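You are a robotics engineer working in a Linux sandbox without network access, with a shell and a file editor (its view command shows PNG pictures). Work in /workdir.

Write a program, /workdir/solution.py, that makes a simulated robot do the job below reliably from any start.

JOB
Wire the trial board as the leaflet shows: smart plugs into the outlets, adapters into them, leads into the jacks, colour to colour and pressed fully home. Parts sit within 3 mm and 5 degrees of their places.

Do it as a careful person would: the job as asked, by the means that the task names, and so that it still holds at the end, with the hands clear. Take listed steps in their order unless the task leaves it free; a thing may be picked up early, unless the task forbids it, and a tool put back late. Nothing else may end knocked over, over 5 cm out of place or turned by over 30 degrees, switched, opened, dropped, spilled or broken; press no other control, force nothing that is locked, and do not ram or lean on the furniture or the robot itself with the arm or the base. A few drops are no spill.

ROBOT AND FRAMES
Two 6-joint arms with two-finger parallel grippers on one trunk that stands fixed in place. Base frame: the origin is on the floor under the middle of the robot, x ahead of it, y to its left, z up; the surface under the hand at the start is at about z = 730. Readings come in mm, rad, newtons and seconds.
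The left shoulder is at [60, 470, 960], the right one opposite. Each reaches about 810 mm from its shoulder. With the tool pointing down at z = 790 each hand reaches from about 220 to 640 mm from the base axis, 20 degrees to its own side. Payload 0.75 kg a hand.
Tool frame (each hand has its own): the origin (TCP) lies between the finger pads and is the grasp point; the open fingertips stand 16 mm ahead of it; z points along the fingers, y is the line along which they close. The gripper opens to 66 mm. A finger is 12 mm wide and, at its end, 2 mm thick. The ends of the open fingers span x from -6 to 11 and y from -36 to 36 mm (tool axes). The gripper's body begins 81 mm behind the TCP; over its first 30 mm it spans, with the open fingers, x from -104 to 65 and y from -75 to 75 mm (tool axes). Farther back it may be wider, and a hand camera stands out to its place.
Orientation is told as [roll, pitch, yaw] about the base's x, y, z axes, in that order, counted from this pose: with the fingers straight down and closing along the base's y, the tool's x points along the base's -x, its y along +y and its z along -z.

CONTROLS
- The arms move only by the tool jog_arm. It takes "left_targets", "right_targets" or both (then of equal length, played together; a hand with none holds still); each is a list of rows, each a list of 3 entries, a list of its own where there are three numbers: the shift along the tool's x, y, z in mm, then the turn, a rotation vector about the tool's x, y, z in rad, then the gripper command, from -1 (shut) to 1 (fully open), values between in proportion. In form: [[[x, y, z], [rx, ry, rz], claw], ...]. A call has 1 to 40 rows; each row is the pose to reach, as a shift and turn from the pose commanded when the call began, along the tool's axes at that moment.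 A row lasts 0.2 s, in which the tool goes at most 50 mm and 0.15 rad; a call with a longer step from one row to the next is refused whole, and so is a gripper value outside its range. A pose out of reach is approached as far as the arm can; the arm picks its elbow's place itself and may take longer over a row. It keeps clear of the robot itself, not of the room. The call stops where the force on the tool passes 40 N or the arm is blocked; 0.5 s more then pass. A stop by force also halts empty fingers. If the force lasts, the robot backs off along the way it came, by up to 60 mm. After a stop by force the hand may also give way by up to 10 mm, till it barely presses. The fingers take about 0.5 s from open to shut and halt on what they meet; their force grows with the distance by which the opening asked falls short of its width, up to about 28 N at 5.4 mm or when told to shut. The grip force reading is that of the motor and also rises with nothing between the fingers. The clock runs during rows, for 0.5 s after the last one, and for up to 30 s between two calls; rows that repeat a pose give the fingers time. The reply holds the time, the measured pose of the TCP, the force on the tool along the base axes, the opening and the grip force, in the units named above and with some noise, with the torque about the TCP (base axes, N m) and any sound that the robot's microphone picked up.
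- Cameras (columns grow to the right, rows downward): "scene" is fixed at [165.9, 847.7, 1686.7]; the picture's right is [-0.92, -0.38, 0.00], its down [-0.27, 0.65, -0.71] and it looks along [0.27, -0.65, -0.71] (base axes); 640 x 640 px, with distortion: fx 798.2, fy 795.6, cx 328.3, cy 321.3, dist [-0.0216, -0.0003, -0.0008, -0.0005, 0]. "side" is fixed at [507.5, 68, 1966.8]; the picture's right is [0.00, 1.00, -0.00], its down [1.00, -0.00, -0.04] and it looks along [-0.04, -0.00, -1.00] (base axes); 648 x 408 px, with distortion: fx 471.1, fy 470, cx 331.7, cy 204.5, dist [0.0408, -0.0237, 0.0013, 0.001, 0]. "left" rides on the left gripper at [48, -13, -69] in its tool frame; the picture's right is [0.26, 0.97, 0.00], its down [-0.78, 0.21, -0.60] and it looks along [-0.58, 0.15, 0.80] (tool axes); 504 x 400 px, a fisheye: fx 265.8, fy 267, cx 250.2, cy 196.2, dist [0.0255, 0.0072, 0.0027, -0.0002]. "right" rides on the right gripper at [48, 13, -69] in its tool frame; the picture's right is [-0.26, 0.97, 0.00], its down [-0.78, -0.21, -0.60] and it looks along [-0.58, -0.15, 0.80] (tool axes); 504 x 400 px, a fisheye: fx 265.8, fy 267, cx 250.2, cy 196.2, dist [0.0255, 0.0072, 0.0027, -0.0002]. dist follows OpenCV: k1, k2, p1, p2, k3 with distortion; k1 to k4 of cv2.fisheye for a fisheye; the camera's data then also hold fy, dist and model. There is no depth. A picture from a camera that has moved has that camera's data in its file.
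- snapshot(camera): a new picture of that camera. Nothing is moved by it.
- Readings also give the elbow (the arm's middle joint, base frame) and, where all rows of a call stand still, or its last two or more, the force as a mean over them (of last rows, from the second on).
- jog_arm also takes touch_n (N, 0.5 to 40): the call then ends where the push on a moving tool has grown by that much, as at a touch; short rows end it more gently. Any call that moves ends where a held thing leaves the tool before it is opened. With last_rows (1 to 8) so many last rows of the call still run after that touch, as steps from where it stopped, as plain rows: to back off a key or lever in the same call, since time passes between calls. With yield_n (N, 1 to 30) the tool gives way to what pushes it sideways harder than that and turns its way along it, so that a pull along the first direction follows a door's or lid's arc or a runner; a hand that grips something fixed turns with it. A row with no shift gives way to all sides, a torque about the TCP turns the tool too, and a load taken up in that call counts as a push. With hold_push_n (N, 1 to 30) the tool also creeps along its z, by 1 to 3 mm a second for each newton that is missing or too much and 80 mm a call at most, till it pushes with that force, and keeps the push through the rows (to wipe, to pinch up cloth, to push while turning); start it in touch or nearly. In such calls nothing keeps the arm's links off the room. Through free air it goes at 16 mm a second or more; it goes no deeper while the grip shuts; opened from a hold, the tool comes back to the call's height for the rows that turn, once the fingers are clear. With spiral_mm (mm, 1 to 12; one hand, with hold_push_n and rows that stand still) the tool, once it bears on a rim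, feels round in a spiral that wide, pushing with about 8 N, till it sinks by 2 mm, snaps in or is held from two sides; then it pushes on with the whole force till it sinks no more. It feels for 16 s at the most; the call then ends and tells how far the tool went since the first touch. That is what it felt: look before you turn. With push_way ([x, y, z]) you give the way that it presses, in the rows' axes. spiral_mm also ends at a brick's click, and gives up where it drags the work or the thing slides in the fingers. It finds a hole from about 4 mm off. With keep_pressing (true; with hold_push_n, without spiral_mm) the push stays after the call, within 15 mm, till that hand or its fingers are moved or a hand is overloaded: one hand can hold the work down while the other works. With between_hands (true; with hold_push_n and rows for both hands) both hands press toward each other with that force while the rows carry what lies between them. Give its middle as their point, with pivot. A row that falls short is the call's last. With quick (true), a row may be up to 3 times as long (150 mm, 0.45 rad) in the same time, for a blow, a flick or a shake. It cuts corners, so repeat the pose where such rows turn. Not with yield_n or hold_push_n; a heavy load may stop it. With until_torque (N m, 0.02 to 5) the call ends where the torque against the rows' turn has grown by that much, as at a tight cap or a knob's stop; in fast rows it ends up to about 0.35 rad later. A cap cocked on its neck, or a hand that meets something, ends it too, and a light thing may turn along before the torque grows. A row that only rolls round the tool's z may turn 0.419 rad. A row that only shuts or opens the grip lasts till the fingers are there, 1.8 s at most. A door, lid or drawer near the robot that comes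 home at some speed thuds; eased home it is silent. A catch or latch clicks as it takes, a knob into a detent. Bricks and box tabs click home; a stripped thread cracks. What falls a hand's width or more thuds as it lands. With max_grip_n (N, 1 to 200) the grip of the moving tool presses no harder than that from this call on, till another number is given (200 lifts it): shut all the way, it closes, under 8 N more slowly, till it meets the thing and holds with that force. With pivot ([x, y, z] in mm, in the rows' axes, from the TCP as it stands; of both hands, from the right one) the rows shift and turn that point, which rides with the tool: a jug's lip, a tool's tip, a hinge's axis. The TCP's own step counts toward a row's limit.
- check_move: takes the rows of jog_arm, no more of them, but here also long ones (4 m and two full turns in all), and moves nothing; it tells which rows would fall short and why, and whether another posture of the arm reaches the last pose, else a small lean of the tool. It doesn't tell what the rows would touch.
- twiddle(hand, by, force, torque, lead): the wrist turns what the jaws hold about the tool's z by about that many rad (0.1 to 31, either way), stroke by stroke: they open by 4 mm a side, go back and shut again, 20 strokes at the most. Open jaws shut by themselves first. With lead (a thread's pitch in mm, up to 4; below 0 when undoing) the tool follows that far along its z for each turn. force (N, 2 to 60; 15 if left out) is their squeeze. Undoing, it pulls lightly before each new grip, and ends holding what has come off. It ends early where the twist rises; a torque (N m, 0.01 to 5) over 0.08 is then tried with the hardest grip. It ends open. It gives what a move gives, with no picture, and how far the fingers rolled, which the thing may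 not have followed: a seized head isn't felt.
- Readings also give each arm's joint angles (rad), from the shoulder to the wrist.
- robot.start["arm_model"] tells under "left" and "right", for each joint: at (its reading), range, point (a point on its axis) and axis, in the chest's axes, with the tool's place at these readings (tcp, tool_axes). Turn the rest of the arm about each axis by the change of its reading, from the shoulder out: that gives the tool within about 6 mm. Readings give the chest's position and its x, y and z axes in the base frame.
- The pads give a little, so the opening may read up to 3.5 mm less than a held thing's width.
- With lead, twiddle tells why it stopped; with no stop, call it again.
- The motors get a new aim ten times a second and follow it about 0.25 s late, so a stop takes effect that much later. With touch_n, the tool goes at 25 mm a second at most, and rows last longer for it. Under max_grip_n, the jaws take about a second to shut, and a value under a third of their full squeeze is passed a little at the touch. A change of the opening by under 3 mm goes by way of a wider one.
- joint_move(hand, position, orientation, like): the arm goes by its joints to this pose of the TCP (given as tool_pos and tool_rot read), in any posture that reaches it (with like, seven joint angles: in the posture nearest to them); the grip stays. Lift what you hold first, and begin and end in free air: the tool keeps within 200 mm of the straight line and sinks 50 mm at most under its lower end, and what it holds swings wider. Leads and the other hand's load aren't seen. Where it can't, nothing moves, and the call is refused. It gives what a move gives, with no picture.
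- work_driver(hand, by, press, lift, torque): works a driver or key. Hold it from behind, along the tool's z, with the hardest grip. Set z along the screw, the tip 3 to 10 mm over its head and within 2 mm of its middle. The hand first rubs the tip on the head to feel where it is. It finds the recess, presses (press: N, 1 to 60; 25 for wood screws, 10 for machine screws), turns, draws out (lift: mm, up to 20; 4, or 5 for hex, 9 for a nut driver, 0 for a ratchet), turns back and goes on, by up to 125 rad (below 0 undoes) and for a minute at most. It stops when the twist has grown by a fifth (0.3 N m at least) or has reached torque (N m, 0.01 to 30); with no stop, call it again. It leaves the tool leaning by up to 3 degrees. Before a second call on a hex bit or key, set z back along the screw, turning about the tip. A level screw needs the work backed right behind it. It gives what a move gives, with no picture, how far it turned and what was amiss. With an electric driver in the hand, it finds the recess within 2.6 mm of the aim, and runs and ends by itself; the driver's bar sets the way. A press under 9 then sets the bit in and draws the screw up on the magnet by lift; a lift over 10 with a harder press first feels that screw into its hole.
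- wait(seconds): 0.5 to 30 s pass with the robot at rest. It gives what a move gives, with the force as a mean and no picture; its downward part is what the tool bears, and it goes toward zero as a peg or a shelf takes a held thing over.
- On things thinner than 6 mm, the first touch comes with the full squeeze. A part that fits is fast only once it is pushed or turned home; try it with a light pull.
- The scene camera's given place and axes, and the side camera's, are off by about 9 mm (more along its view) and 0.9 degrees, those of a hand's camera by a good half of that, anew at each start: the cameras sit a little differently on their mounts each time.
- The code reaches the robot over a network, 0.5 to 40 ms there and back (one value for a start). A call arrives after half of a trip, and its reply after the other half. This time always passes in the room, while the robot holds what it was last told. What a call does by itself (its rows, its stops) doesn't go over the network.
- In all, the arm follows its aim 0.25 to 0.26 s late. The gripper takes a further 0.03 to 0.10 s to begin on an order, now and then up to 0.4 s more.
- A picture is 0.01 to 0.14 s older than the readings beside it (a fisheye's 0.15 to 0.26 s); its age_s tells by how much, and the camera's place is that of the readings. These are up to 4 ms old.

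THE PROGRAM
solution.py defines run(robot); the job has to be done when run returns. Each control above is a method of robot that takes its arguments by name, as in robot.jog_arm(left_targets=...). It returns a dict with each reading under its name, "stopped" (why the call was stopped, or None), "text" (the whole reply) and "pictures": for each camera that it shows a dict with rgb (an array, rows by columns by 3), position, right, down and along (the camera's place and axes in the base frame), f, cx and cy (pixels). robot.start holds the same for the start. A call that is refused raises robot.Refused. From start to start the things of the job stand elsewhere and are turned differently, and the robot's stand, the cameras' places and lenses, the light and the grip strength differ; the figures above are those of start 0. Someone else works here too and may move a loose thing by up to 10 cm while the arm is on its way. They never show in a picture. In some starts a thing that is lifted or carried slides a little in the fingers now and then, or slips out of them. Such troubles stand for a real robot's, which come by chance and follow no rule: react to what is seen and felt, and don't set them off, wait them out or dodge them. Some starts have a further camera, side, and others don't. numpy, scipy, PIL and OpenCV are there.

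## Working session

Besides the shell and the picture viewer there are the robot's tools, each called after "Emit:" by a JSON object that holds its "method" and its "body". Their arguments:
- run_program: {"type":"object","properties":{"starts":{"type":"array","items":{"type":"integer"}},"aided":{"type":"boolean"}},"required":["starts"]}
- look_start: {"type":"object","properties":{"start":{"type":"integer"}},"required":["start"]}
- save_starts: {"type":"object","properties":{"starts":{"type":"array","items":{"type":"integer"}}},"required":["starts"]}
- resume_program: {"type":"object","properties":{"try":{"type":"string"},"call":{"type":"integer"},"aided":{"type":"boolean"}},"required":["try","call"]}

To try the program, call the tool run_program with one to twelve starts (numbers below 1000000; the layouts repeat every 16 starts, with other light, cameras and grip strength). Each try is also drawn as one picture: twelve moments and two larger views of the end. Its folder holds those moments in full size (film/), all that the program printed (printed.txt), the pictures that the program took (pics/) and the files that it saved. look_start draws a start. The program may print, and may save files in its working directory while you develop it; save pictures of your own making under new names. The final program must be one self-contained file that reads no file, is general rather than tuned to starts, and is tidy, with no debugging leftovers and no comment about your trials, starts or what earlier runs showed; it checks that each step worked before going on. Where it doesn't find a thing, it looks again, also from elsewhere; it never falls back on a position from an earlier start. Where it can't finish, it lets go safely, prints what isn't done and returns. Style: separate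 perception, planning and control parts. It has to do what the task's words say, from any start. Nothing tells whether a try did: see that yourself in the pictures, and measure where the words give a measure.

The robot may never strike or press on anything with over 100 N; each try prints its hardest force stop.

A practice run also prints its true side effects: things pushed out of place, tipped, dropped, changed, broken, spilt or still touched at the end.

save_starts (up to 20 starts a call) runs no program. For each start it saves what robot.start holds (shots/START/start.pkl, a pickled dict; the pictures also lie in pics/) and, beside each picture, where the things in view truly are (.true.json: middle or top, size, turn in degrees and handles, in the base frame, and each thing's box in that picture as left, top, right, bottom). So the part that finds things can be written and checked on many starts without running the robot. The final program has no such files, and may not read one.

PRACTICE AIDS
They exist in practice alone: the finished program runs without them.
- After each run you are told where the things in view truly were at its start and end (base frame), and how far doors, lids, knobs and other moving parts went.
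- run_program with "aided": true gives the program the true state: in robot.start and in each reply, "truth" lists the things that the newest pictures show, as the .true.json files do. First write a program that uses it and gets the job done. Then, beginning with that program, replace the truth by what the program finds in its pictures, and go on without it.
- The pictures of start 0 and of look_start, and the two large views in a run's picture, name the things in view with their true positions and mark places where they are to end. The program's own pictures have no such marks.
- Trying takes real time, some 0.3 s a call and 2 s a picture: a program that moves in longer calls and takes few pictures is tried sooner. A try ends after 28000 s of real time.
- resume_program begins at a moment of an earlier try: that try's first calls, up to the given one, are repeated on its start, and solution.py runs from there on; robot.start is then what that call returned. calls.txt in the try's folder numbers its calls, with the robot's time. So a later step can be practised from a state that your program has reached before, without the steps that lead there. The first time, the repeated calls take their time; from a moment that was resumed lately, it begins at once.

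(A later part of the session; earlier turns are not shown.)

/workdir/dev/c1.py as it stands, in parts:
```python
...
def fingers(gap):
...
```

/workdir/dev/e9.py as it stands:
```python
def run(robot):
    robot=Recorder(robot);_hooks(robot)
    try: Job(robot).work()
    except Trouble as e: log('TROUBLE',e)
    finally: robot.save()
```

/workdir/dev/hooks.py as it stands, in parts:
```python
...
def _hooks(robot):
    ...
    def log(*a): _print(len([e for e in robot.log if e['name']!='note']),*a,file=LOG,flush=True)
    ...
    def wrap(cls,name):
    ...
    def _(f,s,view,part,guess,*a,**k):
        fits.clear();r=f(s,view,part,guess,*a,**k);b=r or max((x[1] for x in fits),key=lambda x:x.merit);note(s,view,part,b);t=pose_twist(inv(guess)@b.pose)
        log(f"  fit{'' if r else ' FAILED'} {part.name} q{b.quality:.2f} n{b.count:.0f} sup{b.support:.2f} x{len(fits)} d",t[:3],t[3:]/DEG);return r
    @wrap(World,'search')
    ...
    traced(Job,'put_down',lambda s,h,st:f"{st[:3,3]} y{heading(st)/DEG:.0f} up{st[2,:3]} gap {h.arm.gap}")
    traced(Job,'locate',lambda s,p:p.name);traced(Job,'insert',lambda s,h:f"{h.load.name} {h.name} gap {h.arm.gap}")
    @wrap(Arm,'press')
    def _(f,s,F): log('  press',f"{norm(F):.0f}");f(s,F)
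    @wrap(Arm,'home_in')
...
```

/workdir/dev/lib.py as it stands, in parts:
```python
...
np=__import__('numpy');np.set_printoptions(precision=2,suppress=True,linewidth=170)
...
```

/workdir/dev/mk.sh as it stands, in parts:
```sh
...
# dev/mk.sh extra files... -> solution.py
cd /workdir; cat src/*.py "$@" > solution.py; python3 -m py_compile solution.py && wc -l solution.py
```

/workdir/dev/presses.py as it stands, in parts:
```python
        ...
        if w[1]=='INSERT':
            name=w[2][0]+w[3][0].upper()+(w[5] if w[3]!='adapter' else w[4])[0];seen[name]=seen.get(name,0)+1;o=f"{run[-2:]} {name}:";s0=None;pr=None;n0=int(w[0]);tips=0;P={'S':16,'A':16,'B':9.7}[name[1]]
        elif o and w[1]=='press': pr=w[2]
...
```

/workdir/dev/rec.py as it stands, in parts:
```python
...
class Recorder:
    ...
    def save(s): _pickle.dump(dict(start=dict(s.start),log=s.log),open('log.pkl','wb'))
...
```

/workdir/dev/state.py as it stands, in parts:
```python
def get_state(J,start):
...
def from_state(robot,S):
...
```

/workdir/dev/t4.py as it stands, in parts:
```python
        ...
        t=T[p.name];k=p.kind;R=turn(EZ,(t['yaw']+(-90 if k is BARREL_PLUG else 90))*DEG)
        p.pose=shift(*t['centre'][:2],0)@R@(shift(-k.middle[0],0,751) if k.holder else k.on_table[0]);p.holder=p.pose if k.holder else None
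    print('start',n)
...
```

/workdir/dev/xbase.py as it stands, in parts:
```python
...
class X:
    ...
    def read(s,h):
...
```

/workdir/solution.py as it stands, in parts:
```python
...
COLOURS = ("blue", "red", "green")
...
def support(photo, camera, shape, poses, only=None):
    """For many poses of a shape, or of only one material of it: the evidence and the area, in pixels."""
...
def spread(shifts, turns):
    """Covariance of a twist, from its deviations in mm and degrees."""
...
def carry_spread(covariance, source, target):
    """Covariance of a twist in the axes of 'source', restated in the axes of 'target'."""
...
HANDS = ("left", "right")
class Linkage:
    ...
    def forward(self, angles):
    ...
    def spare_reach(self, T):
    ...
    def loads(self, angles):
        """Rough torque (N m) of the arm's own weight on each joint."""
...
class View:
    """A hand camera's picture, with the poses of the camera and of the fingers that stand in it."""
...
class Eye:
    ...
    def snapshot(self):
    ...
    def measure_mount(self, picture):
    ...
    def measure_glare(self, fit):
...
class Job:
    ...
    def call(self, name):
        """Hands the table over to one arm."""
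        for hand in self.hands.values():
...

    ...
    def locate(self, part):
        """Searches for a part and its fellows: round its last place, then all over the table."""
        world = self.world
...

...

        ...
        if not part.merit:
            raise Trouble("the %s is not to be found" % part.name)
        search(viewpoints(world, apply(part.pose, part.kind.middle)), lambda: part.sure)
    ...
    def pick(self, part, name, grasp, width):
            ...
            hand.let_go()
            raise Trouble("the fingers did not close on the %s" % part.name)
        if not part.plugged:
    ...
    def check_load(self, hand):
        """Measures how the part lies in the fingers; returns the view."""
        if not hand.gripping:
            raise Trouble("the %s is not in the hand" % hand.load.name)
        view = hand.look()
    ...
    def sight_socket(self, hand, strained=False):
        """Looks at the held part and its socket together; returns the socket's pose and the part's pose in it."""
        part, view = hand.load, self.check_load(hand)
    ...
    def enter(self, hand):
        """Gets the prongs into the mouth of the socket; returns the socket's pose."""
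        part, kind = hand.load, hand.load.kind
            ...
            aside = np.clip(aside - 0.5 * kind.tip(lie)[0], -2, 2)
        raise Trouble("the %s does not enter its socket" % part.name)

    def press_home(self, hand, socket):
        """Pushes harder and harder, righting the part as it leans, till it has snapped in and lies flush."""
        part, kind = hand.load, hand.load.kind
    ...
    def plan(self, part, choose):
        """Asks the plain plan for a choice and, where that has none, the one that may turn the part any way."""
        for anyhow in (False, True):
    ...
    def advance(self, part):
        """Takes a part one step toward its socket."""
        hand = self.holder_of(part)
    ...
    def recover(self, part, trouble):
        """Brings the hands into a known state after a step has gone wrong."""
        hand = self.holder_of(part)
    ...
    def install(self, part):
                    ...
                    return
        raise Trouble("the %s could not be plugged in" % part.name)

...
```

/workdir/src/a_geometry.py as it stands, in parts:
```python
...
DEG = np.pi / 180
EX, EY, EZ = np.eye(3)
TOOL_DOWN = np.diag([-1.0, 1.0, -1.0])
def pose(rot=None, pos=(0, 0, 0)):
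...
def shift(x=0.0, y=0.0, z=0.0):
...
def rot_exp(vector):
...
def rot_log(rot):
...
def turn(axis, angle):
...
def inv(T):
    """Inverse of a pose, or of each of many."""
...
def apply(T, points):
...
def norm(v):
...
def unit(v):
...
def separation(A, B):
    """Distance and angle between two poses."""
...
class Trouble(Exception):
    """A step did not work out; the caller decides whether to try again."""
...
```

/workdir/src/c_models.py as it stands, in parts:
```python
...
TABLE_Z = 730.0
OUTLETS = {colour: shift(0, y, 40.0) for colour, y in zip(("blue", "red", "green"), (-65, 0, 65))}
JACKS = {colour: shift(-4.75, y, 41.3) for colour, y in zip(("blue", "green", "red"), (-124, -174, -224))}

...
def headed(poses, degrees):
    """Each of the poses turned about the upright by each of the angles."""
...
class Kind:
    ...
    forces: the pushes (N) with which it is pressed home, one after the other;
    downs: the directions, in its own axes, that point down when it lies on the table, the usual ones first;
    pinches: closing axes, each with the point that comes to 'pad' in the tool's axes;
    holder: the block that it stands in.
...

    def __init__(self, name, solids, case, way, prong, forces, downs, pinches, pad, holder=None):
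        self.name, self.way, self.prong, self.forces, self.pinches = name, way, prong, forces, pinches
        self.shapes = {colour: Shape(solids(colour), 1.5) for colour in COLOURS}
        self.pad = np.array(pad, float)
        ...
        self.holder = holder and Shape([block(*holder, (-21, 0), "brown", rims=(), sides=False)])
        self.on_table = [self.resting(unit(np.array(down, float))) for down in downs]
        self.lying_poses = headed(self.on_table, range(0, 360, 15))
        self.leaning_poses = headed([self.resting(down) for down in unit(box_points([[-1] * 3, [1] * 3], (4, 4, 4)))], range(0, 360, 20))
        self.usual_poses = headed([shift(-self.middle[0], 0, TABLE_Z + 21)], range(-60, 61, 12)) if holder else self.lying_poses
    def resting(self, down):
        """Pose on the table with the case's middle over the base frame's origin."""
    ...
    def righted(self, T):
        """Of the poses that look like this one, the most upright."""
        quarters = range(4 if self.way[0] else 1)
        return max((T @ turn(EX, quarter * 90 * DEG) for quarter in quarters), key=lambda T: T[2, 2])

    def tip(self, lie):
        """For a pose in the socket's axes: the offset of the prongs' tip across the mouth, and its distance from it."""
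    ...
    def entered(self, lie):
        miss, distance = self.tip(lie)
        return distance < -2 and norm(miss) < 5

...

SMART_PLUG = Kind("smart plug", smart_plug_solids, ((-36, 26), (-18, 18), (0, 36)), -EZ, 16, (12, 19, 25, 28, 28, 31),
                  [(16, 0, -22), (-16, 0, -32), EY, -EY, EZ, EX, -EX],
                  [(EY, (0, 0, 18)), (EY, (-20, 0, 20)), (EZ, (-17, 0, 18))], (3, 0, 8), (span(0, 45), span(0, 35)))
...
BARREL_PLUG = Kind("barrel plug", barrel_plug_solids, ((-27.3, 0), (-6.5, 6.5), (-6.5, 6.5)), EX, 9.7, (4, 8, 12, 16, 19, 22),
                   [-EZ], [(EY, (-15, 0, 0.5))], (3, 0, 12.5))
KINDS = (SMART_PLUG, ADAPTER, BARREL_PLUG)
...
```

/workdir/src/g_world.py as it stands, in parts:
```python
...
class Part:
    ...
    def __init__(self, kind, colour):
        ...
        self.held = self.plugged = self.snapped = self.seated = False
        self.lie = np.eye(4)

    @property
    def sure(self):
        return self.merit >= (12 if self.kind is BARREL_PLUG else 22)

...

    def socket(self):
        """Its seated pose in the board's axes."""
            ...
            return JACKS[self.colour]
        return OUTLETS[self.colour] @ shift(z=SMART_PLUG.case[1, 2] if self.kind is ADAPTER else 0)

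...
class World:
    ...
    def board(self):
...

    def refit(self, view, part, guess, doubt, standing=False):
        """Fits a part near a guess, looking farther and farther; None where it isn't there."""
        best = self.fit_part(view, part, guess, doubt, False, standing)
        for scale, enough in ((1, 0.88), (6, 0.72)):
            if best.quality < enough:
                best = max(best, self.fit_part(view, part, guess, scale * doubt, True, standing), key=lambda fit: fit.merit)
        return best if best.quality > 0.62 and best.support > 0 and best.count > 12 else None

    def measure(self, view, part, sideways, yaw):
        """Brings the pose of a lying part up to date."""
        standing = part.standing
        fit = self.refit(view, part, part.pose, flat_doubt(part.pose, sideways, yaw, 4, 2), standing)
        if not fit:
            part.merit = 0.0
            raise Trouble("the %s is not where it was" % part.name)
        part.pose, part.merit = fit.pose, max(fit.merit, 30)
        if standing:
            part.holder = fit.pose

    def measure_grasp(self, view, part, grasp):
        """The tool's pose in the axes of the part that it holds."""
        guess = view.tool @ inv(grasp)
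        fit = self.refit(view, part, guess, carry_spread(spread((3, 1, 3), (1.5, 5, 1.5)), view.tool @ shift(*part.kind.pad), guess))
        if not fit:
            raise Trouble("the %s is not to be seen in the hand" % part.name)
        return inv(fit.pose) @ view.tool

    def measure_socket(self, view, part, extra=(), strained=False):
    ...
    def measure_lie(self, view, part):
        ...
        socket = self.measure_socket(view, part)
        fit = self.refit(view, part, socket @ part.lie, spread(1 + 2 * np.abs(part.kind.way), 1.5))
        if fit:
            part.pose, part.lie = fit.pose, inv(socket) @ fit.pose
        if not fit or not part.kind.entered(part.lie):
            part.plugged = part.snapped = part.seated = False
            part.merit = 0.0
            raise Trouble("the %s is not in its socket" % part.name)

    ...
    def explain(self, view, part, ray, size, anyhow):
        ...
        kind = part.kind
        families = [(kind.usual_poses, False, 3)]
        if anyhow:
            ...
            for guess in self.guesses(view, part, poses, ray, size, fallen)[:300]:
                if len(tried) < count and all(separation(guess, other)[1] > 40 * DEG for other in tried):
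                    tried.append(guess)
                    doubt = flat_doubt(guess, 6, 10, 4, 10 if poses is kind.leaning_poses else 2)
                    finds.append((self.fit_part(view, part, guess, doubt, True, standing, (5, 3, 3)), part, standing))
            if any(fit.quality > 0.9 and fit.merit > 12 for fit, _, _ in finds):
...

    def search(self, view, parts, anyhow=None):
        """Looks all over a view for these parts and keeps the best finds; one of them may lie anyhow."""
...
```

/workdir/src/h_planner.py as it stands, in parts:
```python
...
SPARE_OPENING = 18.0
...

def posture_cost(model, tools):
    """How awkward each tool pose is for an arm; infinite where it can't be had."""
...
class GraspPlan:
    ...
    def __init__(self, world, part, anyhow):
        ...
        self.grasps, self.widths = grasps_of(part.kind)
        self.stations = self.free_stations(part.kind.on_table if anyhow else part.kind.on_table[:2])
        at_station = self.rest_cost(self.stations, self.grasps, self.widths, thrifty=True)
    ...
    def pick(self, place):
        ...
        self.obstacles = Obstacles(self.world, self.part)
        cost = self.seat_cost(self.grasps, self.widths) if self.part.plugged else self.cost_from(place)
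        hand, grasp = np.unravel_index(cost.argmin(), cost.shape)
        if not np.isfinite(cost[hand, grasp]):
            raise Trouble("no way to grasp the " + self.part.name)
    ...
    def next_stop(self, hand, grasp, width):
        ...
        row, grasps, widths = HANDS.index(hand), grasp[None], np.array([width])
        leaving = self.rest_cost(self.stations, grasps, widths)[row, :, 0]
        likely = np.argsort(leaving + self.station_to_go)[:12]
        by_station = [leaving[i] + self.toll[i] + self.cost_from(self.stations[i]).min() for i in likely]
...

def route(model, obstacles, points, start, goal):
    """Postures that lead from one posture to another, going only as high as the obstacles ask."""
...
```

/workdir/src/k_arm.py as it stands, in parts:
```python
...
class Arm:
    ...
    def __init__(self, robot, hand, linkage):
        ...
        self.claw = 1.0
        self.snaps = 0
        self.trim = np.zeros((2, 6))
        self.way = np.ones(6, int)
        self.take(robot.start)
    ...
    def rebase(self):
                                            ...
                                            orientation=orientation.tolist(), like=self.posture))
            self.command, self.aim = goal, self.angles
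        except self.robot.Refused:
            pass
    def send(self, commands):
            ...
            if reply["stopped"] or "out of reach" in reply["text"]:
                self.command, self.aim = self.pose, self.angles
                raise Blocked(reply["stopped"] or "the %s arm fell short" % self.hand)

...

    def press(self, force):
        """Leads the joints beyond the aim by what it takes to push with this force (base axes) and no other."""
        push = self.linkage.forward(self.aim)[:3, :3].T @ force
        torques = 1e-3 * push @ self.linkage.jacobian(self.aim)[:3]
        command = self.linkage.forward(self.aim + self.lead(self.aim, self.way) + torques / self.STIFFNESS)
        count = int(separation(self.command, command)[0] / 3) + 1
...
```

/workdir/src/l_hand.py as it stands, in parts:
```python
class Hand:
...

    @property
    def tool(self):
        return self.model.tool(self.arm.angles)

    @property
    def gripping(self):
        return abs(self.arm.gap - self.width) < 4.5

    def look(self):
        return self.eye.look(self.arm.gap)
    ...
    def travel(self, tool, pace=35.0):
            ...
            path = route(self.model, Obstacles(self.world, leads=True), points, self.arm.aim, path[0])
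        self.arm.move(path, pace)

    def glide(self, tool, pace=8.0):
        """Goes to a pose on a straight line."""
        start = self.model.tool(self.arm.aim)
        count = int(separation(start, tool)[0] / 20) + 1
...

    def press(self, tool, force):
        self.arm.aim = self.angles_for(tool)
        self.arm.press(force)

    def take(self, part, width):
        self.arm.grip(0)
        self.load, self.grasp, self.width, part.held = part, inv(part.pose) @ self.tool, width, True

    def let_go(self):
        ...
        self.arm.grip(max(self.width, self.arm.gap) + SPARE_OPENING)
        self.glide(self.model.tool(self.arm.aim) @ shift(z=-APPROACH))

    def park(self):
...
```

```bash
cd /workdir; python3 - <<'E'
def edit(p,*pairs):
    s=open(p).read()
    for a,b in pairs:
        assert s.count(a)==1,(p,a,s.count(a))
        s=s.replace(a,b)
    open(p,'w').write(s)
open('dev/ed.py','w').write('''def edit(p,*pairs):
    s=open(p).read()
    for a,b in pairs:
        assert s.count(a)==1,(p,a,s.count(a))
        s=s.replace(a,b)
    open(p,'w').write(s)
''')
edit('src/c_models.py',
('''JACKS = {''','''ADAPTER_SEAT = shift(-0.9, 0, 37.5)  # in the smart plug's axes
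JACKS = {'''),
('''    downs: the directions, in its own axes, that point down when it lies on the table, the usual ones first;
''','''    rests: the directions, in its own axes, that point down when it is laid on the table; falls: others that may;
'''),
('''    def __init__(self, name, solids, case, way, prong, forces, downs, pinches, pad, holder=None):
        self.name, self.way, self.prong, self.forces, self.pinches = name, way, prong, forces, pinches
''','''    def __init__(self, name, solids, case, way, prong, forces, rests, falls, pinches, pad, holder=None):
        self.name, self.way, self.prong, self.forces, self.pinches = name, way, prong, forces, pinches
        self.rolls = bool(way[0])
'''),
('''        self.on_table = [self.resting(unit(np.array(down, float))) for down in downs]
        self.lying_poses = headed(self.on_table, range(0, 360, 15))
''','''        self.rests, self.falls = ([self.resting(unit(np.array(down, float))) for down in downs] for downs in (rests, falls))
        self.lying_poses = headed(self.rests + self.falls, range(0, 360, 15))
'''),
('''        quarters = range(4 if self.way[0] else 1)
        return max((T @ turn(EX, quarter * 90 * DEG) for quarter in quarters), key=lambda T: T[2, 2])
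''','''        quarters = range(4 if self.rolls else 1)
        return max((T @ turn(EX, quarter * 90 * DEG) for quarter in quarters), key=lambda T: T[2, 2])

    def levelled(self, T):
        """The pose without its roll, for a plug that may be gripped however it has rolled."""
        return T @ turn(EX, -np.arctan2(T[2, 1], T[2, 2])) if self.rolls else T

    def grounded(self, T):
        """The pose brought right onto the table, if it is nearly there."""
        height = apply(T, self.shapes["red"].corners)[:, 2].min() - TABLE_Z
        return shift(z=-height) @ T if height < 7 else T
'''),
('''        return distance < -2 and norm(miss) < 5''','''        return distance < -1.7 and norm(miss) < 5'''),
('''-EZ, 16, (12, 19, 25, 28, 28, 31),
                  [(16, 0, -22), (-16, 0, -32), EY, -EY, EZ, EX, -EX],''','''-EZ, 16, (13, 19, 23, 25, 25, 27, 27),
                  [(16, 0, -22), (-16, 0, -32)], [EY, -EY, EZ, EX, -EX],'''),
('''-EZ, 16, (12, 19, 25, 28, 28, 31),
               [(16, 0, -16.5), (-16, 0, -31.5), EY, -EY, EZ, EX],''','''-EZ, 13.7, (13, 19, 23, 25, 25, 27),
               [(16, 0, -16.5), (-16, 0, -31.5)], [EY, -EY, EZ, EX],'''),
('''                   [-EZ], [(EY''','''                   [-EZ], [(0, 1, -2), (0, -1, -2)], [(EY'''),
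)
edit('src/g_world.py',
('''OUTLETS[self.colour] @ shift(z=SMART_PLUG.case[1, 2] if self.kind is ADAPTER else 0)''','''OUTLETS[self.colour] @ ADAPTER_SEAT if self.kind is ADAPTER else OUTLETS[self.colour]'''),
('''        self.lie = np.eye(4)

''','''        self.lie = np.eye(4)
        self.pushes = 0
        self.failed_grasps = []

'''),
('''    @property
    def standing(self):''','''    @property
    def done(self):
        return self.plugged and self.seated and not self.held and (self.snapped or self.pushes > 1)

    @property
    def standing(self):'''),
('''    def socket(self):''','''    def lose(self):
        self.plugged = self.snapped = self.seated = False
        self.merit = 0.0

    def socket(self):'''),
('''    def refit(self, view, part, guess, doubt, standing=False):
        """Fits a part near a guess, looking farther and farther; None where it isn't there."""
        best = self.fit_part(view, part, guess, doubt, False, standing)
        for scale, enough in ((1, 0.88), (6, 0.72)):
            if best.quality < enough:
                best = max(best, self.fit_part(view, part, guess, scale * doubt, True, standing), key=lambda fit: fit.merit)
        return best if best.quality > 0.62 and best.support > 0 and best.count > 12 else None
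''','''    def refit(self, view, part, guess, doubt, standing=False, rolled=False, least=0.62):
        """Fits a part near a guess, looking farther and farther; None where it isn't there."""
        guesses = [guess @ turn(EX, angle * DEG) for angle in ((0, 22, -22, 45) if rolled else (0,))]
        doubt = doubt + rolled * spread(0, (10, 0, 0))
        fits = [self.fit_part(view, part, guess, doubt, False, standing) for guess in guesses]
        for scale, enough in ((1, 0.88), (6, 0.72)):
            if max(fit.quality for fit in fits) < enough:
                fits += [self.fit_part(view, part, guess, scale * doubt, True, standing) for guess in guesses]
        best = max(fits, key=lambda fit: fit.merit * fit.quality ** 4 + 1e-3 * fit.quality)
        return best if best.quality > least and best.support > 0 and best.count > 12 else None
'''),
('''        standing = part.standing
        fit = self.refit(view, part, part.pose, flat_doubt(part.pose, sideways, yaw, 4, 2), standing)
        if not fit:
            part.merit = 0.0
            raise Trouble("the %s is not where it was" % part.name)
        part.pose, part.merit = fit.pose, max(fit.merit, 30)
''','''        kind, standing = part.kind, part.standing
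        guess = part.pose if standing else kind.grounded(part.pose)
        fit = self.refit(view, part, guess, flat_doubt(guess, sideways, yaw, 3, 2), standing, kind.rolls)
        if not fit:
            part.lose()
            raise Trouble("the %s is not where it was" % part.name)
        part.pose, part.merit = kind.righted(fit.pose), max(fit.merit, 30)
'''),
('''    def measure_grasp(self, view, part, grasp):
        """The tool's pose in the axes of the part that it holds."""
        guess = view.tool @ inv(grasp)
        fit = self.refit(view, part, guess, carry_spread(spread((3, 1, 3), (1.5, 5, 1.5)), view.tool @ shift(*part.kind.pad), guess))
        if not fit:
            raise Trouble("the %s is not to be seen in the hand" % part.name)
        return inv(fit.pose) @ view.tool
''','''    def measure_grasp(self, view, part, grasp, rolled):
        """The tool's pose in the axes of the part that it holds."""
        guess = view.tool @ inv(grasp)
        doubt = carry_spread(spread((3, 1, 3), (1.5, 5, 1.5)), view.tool @ shift(*part.kind.pad), guess)
        fit = self.refit(view, part, guess, doubt, rolled=rolled, least=0.52)
        if not fit:
            raise Trouble("the %s is not to be seen in the hand" % part.name)
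        return inv(part.kind.righted(fit.pose)) @ view.tool
'''),
('''        fit = self.refit(view, part, socket @ part.lie, spread(1 + 2 * np.abs(part.kind.way), 1.5))
        if fit:
            part.pose, part.lie = fit.pose, inv(socket) @ fit.pose
        if not fit or not part.kind.entered(part.lie):
            part.plugged = part.snapped = part.seated = False
            part.merit = 0.0
''','''        fit = self.refit(view, part, socket @ part.lie, spread(1 + 2 * np.abs(part.kind.way), 1.5), rolled=part.kind.rolls)
        if fit:
            part.pose = part.kind.righted(fit.pose)
            part.lie = inv(socket) @ part.pose
        if not fit or not part.kind.entered(part.lie):
            part.lose()
'''),
('''                if len(tried) < count and all(separation(guess, other)[1] > 40 * DEG for other in tried):
                    tried.append(guess)
                    doubt = flat_doubt(guess, 6, 10, 4, 10 if poses is kind.leaning_poses else 2)
''','''                if len(tried) < count and all(separation(guess, other)[1] > (25 if kind.rolls else 40) * DEG for other in tried):
                    tried.append(guess)
                    doubt = flat_doubt(guess, 6, 10, 4, 10 if poses is kind.leaning_poses else 2) + kind.rolls * spread(0, (12, 0, 0))
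'''),
('''        families = [(kind.usual_poses, False, 3)]''','''        families = [(kind.usual_poses, False, 6 if kind.rolls else 3)]'''),
('''    def search(self, view, parts, anyhow=None):''','''    def find_in_socket(self, view, part):
        """Looks whether a lost part sticks in its socket, if only halfway."""
        kind, socket = part.kind, self.board @ part.socket()
        guess = socket @ shift(*(-0.3 * kind.prong * kind.way))
        if support(view.photo, view.camera, part.shape, guess[None])[1][0] > 300:
            fit = self.refit(view, part, guess, spread(4, 6), rolled=kind.rolls, least=0.8)
            if fit and fit.merit > 15 and kind.entered(inv(socket) @ fit.pose):
                part.pose, part.merit, part.plugged = kind.righted(fit.pose), 30.0, True
                part.lie = inv(socket) @ part.pose

    def search(self, view, parts, anyhow=None):'''),
)
edit('src/h_planner.py',
('''part.kind.on_table if anyhow else part.kind.on_table[:2])''','''self.kind.rests + self.kind.falls * (anyhow and not self.kind.rolls))'''),
('''        hand, grasp = np.unravel_index(cost.argmin(), cost.shape)
''','''        for name, failed in self.part.failed_grasps:
            cost[HANDS.index(name)] += 1.5 * (norm((self.grasps - failed)[:, :3, :3].reshape(-1, 9)) < 0.25)
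        hand, grasp = np.unravel_index(cost.argmin(), cost.shape)
'''),
('''self.cost_from(place)
''','''self.cost_from(self.kind.levelled(place))
'''),
('''        leaving = self.rest_cost(self.stations, grasps, widths)[row, :, 0]
''','''        leaving = self.rest_cost(self.stations, unrolled(self.kind, grasp)[None], widths)[row, :, 0]
'''),
('''def posture_cost(''','''def unrolled(kind, grasp):
    """The grasp as it would be had the plug not rolled between the fingers."""
    return turn(EX, -np.arctan(grasp[2, 1] / grasp[1, 1])) @ grasp if kind.rolls else grasp


def posture_cost('''),
('''def route(model,''','''def within_reach(linkage, tool):
    """The tool pose, leant about its fingertips as far as the arm's reach asks."""
    leant = np.array([tool @ turn(EY, angle * DEG) for angle in sorted(range(-24, 25, 2), key=abs)])
    return leant[np.minimum(linkage.spare_reach(leant), 5).argmax()]


def lead_detour(world, part, tool):
    """Tool poses that draw a lead round the board's end to the robot's side, lest it come to lie on the outlets."""
    x, y, _ = apply(inv(world.board), tool[:3, 3])
    if x < -130:
        return []
    low, high = BOARD_BOXES[0, :, 1] + (-60, 60)
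    beside = max(y, high) if y > (low + high) / 2 else min(y, low)
    spots = [(min(x, 20), beside)] * bool(beside != y) + [(-160, beside), (-175, part.socket()[1, 3])]
    axis = np.cross(tool[:3, 2], -EZ)
    upright = rot_exp(unit(axis) * max(np.arcsin(norm(axis)) - 12 * DEG, 0)) @ tool[:3, :3]
    return [pose(upright, apply(world.board, (*spot, 95))) for spot in spots]


def route(model,'''),
)
edit('src/k_arm.py',
('''        self.snaps = 0
''','''        self.snaps = 0
        self.adrift = True
'''),
('''            self.command, self.aim = goal, self.angles
''','''            self.command, self.aim, self.adrift = goal, self.angles, False
'''),
('''                self.command, self.aim = self.pose, self.angles
''','''                self.command, self.aim, self.adrift = self.pose, self.angles, True
'''),
('''    def press(self, force):
        """Leads the joints beyond the aim by what it takes to push with this force (base axes) and no other."""
        push = self.linkage.forward(self.aim)[:3, :3].T @ force
        torques = 1e-3 * push @ self.linkage.jacobian(self.aim)[:3]
''','''    def press(self, way, force):
        """Leads the joints beyond the aim by what it takes to push along this way (base axes) and no other."""
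        push, jacobian = self.linkage.forward(self.aim)[:3, :3].T @ way, self.linkage.jacobian(self.aim)
        motion = np.linalg.lstsq(jacobian, np.r_[push, 0, 0, 0], rcond=None)[0]
        self.way = np.where(np.abs(motion) > 2e-4, motion > 0, self.way).astype(int)
        torques = 1e-3 * force * push @ jacobian[:3]
'''),
)
edit('src/l_hand.py',
('''        self.arm.move(path, pace)

''','''        self.arm.move(path, pace)
        if self.arm.adrift:
            self.arm.rebase()

'''),
('''    def press(self, tool, force):
        self.arm.aim = self.angles_for(tool)
        self.arm.press(force)
''','''    def press(self, tool, way, force):
        self.arm.aim = self.angles_for(tool)
        self.arm.press(way, force)

    def draw_back(self, distance):
        self.glide(within_reach(self.model.linkage, self.model.tool(self.arm.aim) @ shift(z=-distance)))
'''),
('''        self.load, self.grasp, self.width, part.held = part, inv(part.pose) @ self.tool, width, True
''','''        self.load, self.width, part.held = part, width, True
        self.grasp = inv(part.pose if self.askew else part.kind.levelled(part.pose)) @ self.tool
'''),
('''    def look(self):''','''    @property
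    def askew(self):
        """Whether the fingers hold a plug by its edges."""
        return self.load.kind.rolls and self.arm.gap > self.width - 0.4

    def look(self):'''),
('''        self.glide(self.model.tool(self.arm.aim) @ shift(z=-APPROACH))
''','''        self.draw_back(APPROACH)
'''),
)
E
cat > src/m_job.py <<'E'
# =============================================================================
# The job
# =============================================================================

class Job:
    # Where a hand looks from: x, y toward its own side, z, pitch, yaw toward its own side.
    BOARD_VIEWS = ((390, 110, 930, 0, 0), (430, 90, 870, 25, -15))
    TABLE_VIEWS = ((340, 300, 920, 5, 0), (480, 320, 900, 20, 0), (340, 170, 920, 0, -20), (400, 430, 900, 10, 25),
                   (560, 230, 920, 25, -10), (330, 60, 900, -20, 0), (330, 330, 900, -25, 0), (560, 450, 920, 25, 10))
    ORDER = ([(SMART_PLUG, colour) for colour in COLOURS] + [(ADAPTER, colour) for colour in COLOURS]
             + [(BARREL_PLUG, colour) for colour in ("blue", "green", "red")])
    FLUSH = 0.8  # a gap (mm) that no more pressing is spent on
    SEATED = 1.8

    def __init__(self, robot):
        self.world = World(robot.start)
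        self.hands = {name: Hand(robot, name, self.world) for name in HANDS}
        self.plans = {}
        self.check_views = {}

    def call(self, name):
        """Hands the table over to one arm."""
        for hand in self.hands.values():
            if hand.name != name:
                hand.park()
        return self.hands[name]

    # ---- finding ----------------------------------------------------------------

    def look_from(self, name, tool):
        hand = self.call(name)
        hand.arm.open_to(66)
        hand.travel(tool, 42.0)
        picture = hand.eye.snapshot()
        if hand.eye.mount_count < 200 and hand.arm.gap > 64.5:
            hand.eye.measure_mount(picture)
        view = View(hand.eye, picture, hand.arm.gap)
        fit = self.world.sight_board(view)
        if fit:
            hand.eye.measure_glare(fit)
        return view

    def lookouts(self, name, places):
        side = self.hands[name].side
        return [(name, looking_pose((x, y * side, z), pitch, yaw * side)) for x, y, z, pitch, yaw in places]

    def survey(self):
        world = self.world
        for hand in self.hands.values():
            hand.arm.rebase()
        for name, kinds in (("left", (ADAPTER, BARREL_PLUG)), ("right", (SMART_PLUG,))):
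            for lookout in self.lookouts(name, self.BOARD_VIEWS):
                self.look_from(*lookout)
            for lookout in self.lookouts(name, self.TABLE_VIEWS):
                unsure = [p for p in world.parts if p.kind in kinds and not p.sure]
                if not unsure:
                    break
                world.search(self.look_from(*lookout), unsure)

    def locate(self, part):
        """Searches for a part and its fellows: round its last place, then all over the table."""
        world = self.world
        fellows = [p for p in world.parts if p.kind is part.kind and not p.plugged]
        last = apply(part.pose, part.kind.middle) if part.pose is not None else np.array([400.0, 0, 0])
        by_socket = norm(last - (world.board @ part.socket())[:3, 3]) < 60
        last[2] = last[2] if by_socket else TABLE_Z + 20
        for fellow in fellows:
            fellow.merit = 0.0

        def search(lookouts, done):
            for lookout in lookouts:
                if not done():
                    view = self.look_from(*lookout)
                    if by_socket:
                        world.find_in_socket(view, part)
                    if not part.plugged:
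                        world.search(view, fellows, part)

        search(viewpoints(world, last), lambda: part.sure)
        for name in HANDS if last[1] > 0 else HANDS[::-1]:
            search(self.lookouts(name, self.BOARD_VIEWS[:1] + self.TABLE_VIEWS), lambda: part.merit)
        if not part.merit:
            raise Missing("the %s is not to be found" % part.name)
        search(viewpoints(world, apply(part.pose, part.kind.middle)), lambda: part.sure)
        self.plans.clear()

    # ---- taking and leaving -----------------------------------------------------

    def pick(self, part, name, grasp, width):
        hand, world = self.call(name), self.world

        def target(back=0.0):
            return part.kind.levelled(part.pose) @ grasp @ shift(z=-back)

        hand.arm.open_to(width + SPARE_OPENING)
        part.pose = world.place_of(part)
        planned = part.pose
        hand.travel(target(APPROACH))
        world.measure(hand.look(), part, 8, 5)
        distance, angle = separation(*map(part.kind.levelled, (planned, part.pose)))
        if distance > 20 or angle > 15 * DEG:
            raise Trouble("the %s has moved" % part.name)
        part.failed_grasps.append((name, grasp))
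        hand.home_in(target(APPROACH), target(25), 2.0, 2)
        world.measure(hand.look(), part, 3, 2)
        hand.glide(target(), 5)
        hand.take(part, width)
        if not hand.gripping:
            hand.let_go()
            raise Trouble("the fingers did not close on the %s" % part.name)
        if not part.plugged:
            hand.slide(28 * EZ, 5)
        self.check_load(hand)
        part.failed_grasps.pop()

    def check_load(self, hand):
        """Measures how the part lies in the fingers; returns the view."""
        if not hand.gripping:
            raise Trouble("the %s is not in the hand" % hand.load.name)
        view = hand.look()
        hand.grasp = self.world.measure_grasp(view, hand.load, hand.grasp, hand.askew)
        return view

    def put_down(self, hand, station):
        part = hand.load
        hand.travel(moved_by(station, 25 * EZ) @ unrolled(part.kind, hand.grasp))
        self.check_load(hand)
        hand.glide(station @ unrolled(part.kind, hand.grasp), 4)
        hand.let_go()
        part.pose = station
        self.world.measure(hand.look(), part, 5, 20 if part.kind.rolls else 5)

    # ---- plugging in ------------------------------------------------------------

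    def sight_socket(self, hand, strained=False):
        """Looks at the held part and its socket together; returns the socket's pose and the part's pose in it."""
        part, view = hand.load, self.check_load(hand)
        socket = self.world.measure_socket(view, part, [(part.shape, view.tool @ inv(hand.grasp))], strained)
        return socket, inv(socket) @ view.tool @ inv(hand.grasp)

    def enter(self, hand):
        """Gets the prongs into the mouth of the socket; returns the socket's pose."""
        part, kind = hand.load, hand.load.kind
        aside = np.zeros(3)

        def before(socket, distance):
            return socket @ shift(*(aside - (kind.prong + distance) * kind.way)) @ hand.grasp

        hand.travel(before(self.world.board @ part.socket(), 18))
        socket, _ = self.sight_socket(hand)
        for attempt in range(5):
            for distance in (5, 3, 3, 3)[attempt > 0:]:
                hand.home_in(before(socket, 18), before(socket, distance), 0.8, 3)
                socket, lie = self.sight_socket(hand)
                miss, distance = kind.tip(lie)
                if norm(miss - aside) < 0.75 and distance < 6:
                    break
            hand.slide((distance + 6.5) * socket[:3, :3] @ kind.way, 2)
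            _, lie = self.sight_socket(hand, True)
            if kind.entered(lie):
                part.plugged, part.lie = True, lie
                return socket
            aside = np.clip(aside - 0.5 * kind.tip(lie)[0], -2, 2)
        raise Trouble("the %s does not enter its socket" % part.name)

    def press_home(self, hand, socket):
        """Pushes harder and harder, righting the part as it leans, till it has snapped in and lies flush."""
        part, kind, grasp = hand.load, hand.load.kind, hand.grasp
        way, snaps = socket[:3, :3] @ kind.way, hand.arm.snaps
        lean, boost = np.zeros(3), 0.0
        part.pushes += 1
        try:
            for force in kind.forces:
                former_gap = kind.gap(part.lie)
                hand.press(socket @ pose(rot_exp(lean)) @ grasp, way, force + boost)
                part.lie = self.sight_socket(hand, True)[1]
                gap, tilt = kind.gap(part.lie), rot_log(part.lie[:3, :3])
                stuck_level = former_gap - gap < 0.15 and gap < self.SEATED and norm(tilt) < DEG
                if (hand.arm.snaps > snaps or part.snapped) and (gap < self.FLUSH or stuck_level):
                    break
                lean = np.clip(lean - 0.7 * tilt, -3 * DEG, 3 * DEG)
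                if not kind.rolls:
                    boost = np.clip(boost + 0.7 * (force + 2 - hand.arm.force[2]), -5, 14)
            hand.press(socket @ part.lie @ hand.grasp, way, 0)
        finally:
            part.snapped |= hand.arm.snaps > snaps

    def check_seat(self, hand, part):
        self.world.measure_lie(hand.look(), part)
        part.seated = part.kind.gap(part.lie) < self.SEATED and norm(rot_log(part.kind.levelled(part.lie)[:3, :3])) < 4 * DEG
        self.check_views[part] = hand.name, hand.tool

    def insert(self, hand):
        part = hand.load
        socket = self.sight_socket(hand)[0] if part.plugged else self.enter(hand)
        self.press_home(hand, socket)
        hand.let_go()
        self.check_seat(hand, part)

    # ---- the whole --------------------------------------------------------------

    def plan(self, part, choose):
        """Asks the plain plan for a choice and, where that has none, the one that may turn the part any way."""
        for anyhow in (False, True):
            if (part, anyhow) not in self.plans:
                self.plans[part, anyhow] = GraspPlan(self.world, part, anyhow)
            try:
                return choose(self.plans[part, anyhow])
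            except Trouble:
                if anyhow:
                    raise

    def holder_of(self, part):
        return next((hand for hand in self.hands.values() if hand.load is part), None)

    def carry(self, hand):
        """Takes the held part to its socket, or to a place where it can be gripped anew."""
        part = hand.load
        station = None if part.plugged else self.plan(part, lambda plan: plan.next_stop(hand.name, hand.grasp, hand.width))
        if part.kind is ADAPTER and not part.plugged:
            for tool in lead_detour(self.world, part, hand.tool)[:None if station is None else -1]:
                hand.travel(within_reach(hand.model.linkage, tool))
        if station is None:
            self.insert(hand)
        else:
            self.put_down(hand, station)

    def advance(self, part):
        """Takes a part one step toward its socket."""
        hand = self.holder_of(part)
        if hand:
            self.carry(hand)
        elif not part.merit:
            self.locate(part)
        else:
            try:
                choice = self.plan(part, lambda plan: plan.pick(self.world.place_of(part)))
            except Trouble:
                part.lose()
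                raise
            self.pick(part, *choice)

    def recover(self, part, trouble):
        """Brings the hands into a known state after a step has gone wrong."""
        hand = self.holder_of(part)
        if hand and part.plugged:
            if not isinstance(trouble, Blocked):
                hand.press(hand.tool, self.world.board[:3, :3] @ part.kind.way, 0)
            hand.let_go()
            self.check_seat(hand, part)
        elif hand:
            hand.arm.grip(0)
            if hand.gripping:
                hand.glide(raised(hand.model.linkage, hand.tool, hand.tool[2, 3] + 20))
            else:
                hand.let_go()
                part.lose()
        elif isinstance(trouble, Blocked):
            part.merit = part.merit if part.plugged else 0.0
            for hand in self.hands.values():
                if hand.tool[2, 3] < 880:
                    hand.draw_back(30)

    def install(self, part):
        searches = 0
        for _ in range(30):
            if part.done or searches > 1 or part.pushes > 4:
                break
            try:
                self.advance(part)
            except Trouble as trouble:
                print(trouble)
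                searches += isinstance(trouble, Missing)
                try:
                    self.recover(part, trouble)
                except Trouble as further:
                    print(further)
        if not part.done:
            raise Trouble("the %s could not be plugged in" % part.name)
        if part.kind is ADAPTER:
            self.world.part(BARREL_PLUG, part.colour).merit *= self.world.part(BARREL_PLUG, part.colour).plugged

    def work(self):
        if self.world.board is None:
            self.survey()
        for kind, colour in self.ORDER:
            self.install(self.world.part(kind, colour))
        for hand in self.hands.values():
            hand.park()


E
cat >> src/a_geometry.py <<'E'
class Missing(Trouble):
    """A thing was looked for all over the table in vain."""


E
python3 - <<'E'
exec(open('/workdir/dev/ed.py').read())
import os;os.chdir('/workdir')
edit('dev/hooks.py',
("""    def _(f,s,F): log('  press',f"{norm(F):.0f}");f(s,F)""","""    def _(f,s,w,F): log('  press',f"{F:.0f}");f(s,w,F)
    @wrap(Job,'install')
    def _(f,s,p):
        if not p.done: _pickle.dump(get_state(s,robot.start),open(f"ckpt_{len([e for e in robot.log if e['name']!='note'])}.pkl",'wb'))
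        f(s,p)"""),
("""log(f"  fit{'' if r else ' FAILED'} {part.name} q{b.quality:.2f} n{b.count:.0f} sup{b.support:.2f} x{len(fits)} d",t[:3],t[3:]/DEG)""","""log(f"  fit{'' if r else ' FAILED'} {part.name} q{b.quality:.2f} n{b.count:.0f} sup{b.support:.2f} x{len(fits)} d",t[:3],t[3:]/DEG,f'z{b.pose[2,3]:.0f} roll{np.arctan2(b.pose[2,1],b.pose[2,2])/DEG:.0f}')"""),
("""{h.load.name} {h.name} gap {h.arm.gap}")""","""{h.load.name} {h.name} gap {h.arm.gap} grasp {rot_log(h.grasp[:3,:3]@TOOL_DOWN)/DEG}")"""),
)
E
sed -i 's/on_table\[0\]/rests[0]/' dev/t4.py dev/t6.py
cat > dev/resume.sh <<'E'
#!/bin/bash
# dev/resume.sh ckpt.pkl [python lines to run on J before work] : builds solution.py that goes on from a checkpoint
cd /workdir; python3 - "$1" "$2" > /tmp/res.py <<'P'
import sys,base64,zlib
print("CKPT=",repr(base64.b85encode(zlib.compress(open(sys.argv[1],'rb').read()))))
print('''def run(robot):
    import base64,zlib
    robot=Recorder(robot);_hooks(robot);J=from_state(robot,_pickle.loads(zlib.decompress(base64.b85decode(CKPT))))
    for p in J.world.parts: p.pushes=p.pushes or 2*p.plugged
    try:
        %s
        J.work()
    except Trouble as e: log('TROUBLE',e)
    finally: robot.save()'''%(sys.argv[2] or 'pass'))
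P
dev/mk.sh dev/rec.py dev/state.py dev/hooks.py /tmp/res.py
E
cat > dev/full.sh <<'E'
#!/bin/bash
cd /workdir; dev/mk.sh dev/rec.py dev/state.py dev/hooks.py dev/e9.py
E
chmod +x dev/*.sh; sed -i "s/P={'S':16,'A':16/P={'S':16,'A':13.7/" dev/presses.py; timeout 200 python3 dev/t4.py 3 | cut -c1-150; dev/resume.sh runs/014_start5/ckpt_406.pkl "[setattr(p,'lie',np.eye(4)) for p in J.world.parts]"; grep -n '^40[5-7]' runs/014_start5/calls.txt | cut -c1-100; head -3 runs/014_start5/calls.txt | cut -c1-150
```

```text
start 3
   blue smar r p15 x0 tilt15 sp160 seat sp20 3.2
   red smart r p8 x0 tilt8 sp149 ->[287,46 y-60 x^-36 tilt29] l p23 x0 tilt14 sp63 seat sp34 3.6
   green sma r p0 x0 tilt0 sp120 ->[338,0 y0 x^27 tilt27] l p8 x0 tilt34 sp110 seat sp43 3.8
   blue adap l p53 x-30* tilt52 sp26 ->[285,-38 y-20 x^-44 tilt8] r p30 x0 tilt14 sp106 seat sp52 7.3
   red adapt l p38 x-12 tilt38 sp36 seat sp69 6.0
   green ada l p23 x-12 tilt23 sp37 seat sp88 4.4
   blue barr l p15 x-15 tilt15 sp58 ->[304,0 y0 x^0 tilt15] r p15 x-15 tilt15 sp104 seat sp78 0.7
   red barre l p8 x-15 tilt8 sp138 ->[304,0 y0 x^0 tilt8] r p15 x-15 tilt15 sp104 seat sp144 0.7
   green bar l p8 x-15 tilt8 sp191 ->[304,0 y0 x^0 tilt8] r p15 x-15 tilt15 sp104 seat sp112 0.7
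2066 solution.py
405:405 666.4 s jog_arm
406:406 666.4 s snapshot
407:407 670.1 s jog_arm
1 0.8 s joint_move
2 1.5 s joint_move
3 4.5 s jog_arm
```

Emit:
{"method": "resume_program", "body": {"try": "runs/014_start5", "call": 406}}

```text
start 5: the program ran to its end; ended at 893 s after 129 calls; force stops 3, the hardest at 40 N; side effects: none; picture: runs/015_start5/film.png
truly, at the start (base frame, mm): green smart plug middle [406.0, -350.0, 762.0], turned -82.0 degrees; red smart plug middle [416.0, -420.0, 762.0], turned -82.0 degrees; blue smart plug middle [397.0, -281.0, 762.0], turned -82.0 degrees; green adapter middle [662.0, 344.0, 760.0], turned -94.0 degrees; red adapter middle [656.0, 259.0, 760.0], turned -94.0 degrees; blue adapter middle [650.0, 174.0, 760.0], turned -94.0 degrees; green barrel plug middle [379.0, 363.0, 736.0], turned -94.0 degrees; red barrel plug middle [373.0, 278.0, 736.0], turned -94.0 degrees; blue barrel plug middle [368.0, 193.0, 736.0], turned -94.0 degrees; smart plug holder middle [411.0, -350.0, 740.0], turned -82.0 degrees; blue adapter lead middle [502.0, 184.0, 735.0]
truly, at the end (base frame, mm): green smart plug middle [500.0, 94.0, 781.0], turned -90.0 degrees; red smart plug middle [499.0, 30.0, 782.0], turned -90.0 degrees; blue smart plug middle [500.0, -35.0, 782.0], turned -90.0 degrees; green adapter middle [549.0, 269.0, 760.0], turned -39.0 degrees; red adapter middle [490.0, 29.0, 817.0], turned -90.0 degrees; blue adapter middle [491.0, -34.0, 817.0], turned -90.0 degrees; green barrel plug middle [485.0, -143.0, 773.0], turned 88.0 degrees; red barrel plug middle [485.0, -194.0, 773.0], turned 151.0 degrees; blue barrel plug middle [486.0, -94.0, 772.0], turned 90.0 degrees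; smart plug holder middle [411.0, -350.0, 740.0], turned -82.0 degrees; red adapter lead middle [432.0, -93.0, 779.0]; adapter holder middle [604.0, 209.0, 740.0], turned -56.0 degrees; blue adapter lead middle [434.0, -81.0, 757.0]; green adapter lead middle [473.0, 45.0, 795.0]
```

```bash
cd /workdir; V=1 dev/brief.sh runs/015_start5 | cut -c1-130
```

```text
0 LOCATE blueB
3 search blue ba q0.96 m39+ red bar q1.00 m45+ green b q0.99 m47+ 2s
3 PICK blueB left at [354.5 196.1 735.1] y103 pitch 0
12 PUT_DOWN [303.6 0 736.5] y0 gap 12.2
18 PICK blueB right at [304.5 16.6 740.9] y44 up[0.2 0.2 1.] pitch -15
28 INSERT blueB right gap 12.2 grasp [0.9 6.6 -0.9]
30 tip [-0.3 -1.7] d 17.9 rot [-0.7 4.6 -0.8] F [3.5 3.4 4.3] snaps 2
33 tip [0.3 -0.3] d 5.1 rot [0 0.8 0.1] F [-14.5 -12.4 2.3] snaps 2
35 tip [0 -1.] d -3.1 rot [-0.6 1.1 -0.1] F [-17.4 -12.5 2.] snaps 2
35 press 4
37 tip [0 -1.1] d -7.3 rot [-0.5 0.6 -0.5] F [-23.3 -15.5 4.] snaps 2
37 press 8
39 tip [0 -1.7] d -9.9 rot [0.1 -0.5 -0.7] F [0.4 6.5 8.9] snaps 3
39 press 0
43 SEAT blueB [-0.4 -0.5 -1.4] [-5.9 -0.7 -1.2] seated snapped
43 PICK greenB left at [358.5 363.2 738.9] y175 up[0 -0.2 1.] pitch 8*
52 PUT_DOWN [292.4 53.4 736.5] y80 gap 11.7
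58 PICK greenB right at [281.2 62. 732.9] y110 up[-0.1 -0.1 1.] pitch 15
68 INSERT greenB right gap 12.0 grasp [-0.1 -11.4 0.7]
70 tip [2.5 3.4] d 16.2 rot [1. -0.4 0.3] F [2.3 3.3 5.3] snaps 3
73 tip [0.1 0.1] d 5.2 rot [0 -3.2 0.1] F [-11.6 -9.5 2.3] snaps 3
75 tip [-0.5 -0.4] d -4.4 rot [0.2 -1. -0.2] F [-16.1 -11.6 3.8] snaps 3
75 press 4
77 tip [-0.4 -0.5] d -9.6 rot [-0.1 -0.2 0.1] F [-20.9 -13.6 3.2] snaps 4
77 press 0
81 SEAT greenB [0.2 -0.5 -0.7] [-7.8 -1.1 -3.2] seated snapped
81 PICK redB left at [373.9 266.4 735.9] y97 up[0 -0.1 1.] pitch 8
90 PUT_DOWN [303.6 0 736.5] y0 gap 11.8
96 PICK redB right at [308.6 12.7 735.9] y13 up[0.1 0.2 1.] pitch 8
106 INSERT redB right gap 12.1 grasp [-0.8 -9. -0.2]
108 tip [-2.3 -3.3] d 19.6 rot [0.7 1.8 -0.2] F [3.2 2.4 4.7] snaps 4
112 tip [-0.4 1.] d 5.2 rot [0.1 -2.4 0.6] F [-12. -7.9 2.5] snaps 4
115 tip [-0.1 3.6] d 3.3 rot [-0.4 -4.6 0.6] F [-12.7 -8.2 2.5] snaps 4
117 tip [-0.2 -1.5] d 3.0 rot [-0.5 1.5 -0.1] F [-11.6 -7.7 2.6] snaps 4
120 tip [0.6 4.4] d 2.8 rot [-0.4 -4.6 0.3] F [-12.3 -8.7 1.9] snaps 4
122 tip [0 -0.5] d -4.2 rot [-0.6 1. -0.2] F [-17.4 -10 5.7] snaps 4
122 press 4
124 tip [0 -1.1] d -9.8 rot [0 0.8 -0.2] F [-16.6 -8.6 4.9] snaps 5
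124 press 0
128 SEAT redB [0 0 -1.2] [1.4 0.8 -0.7] seated snapped
```

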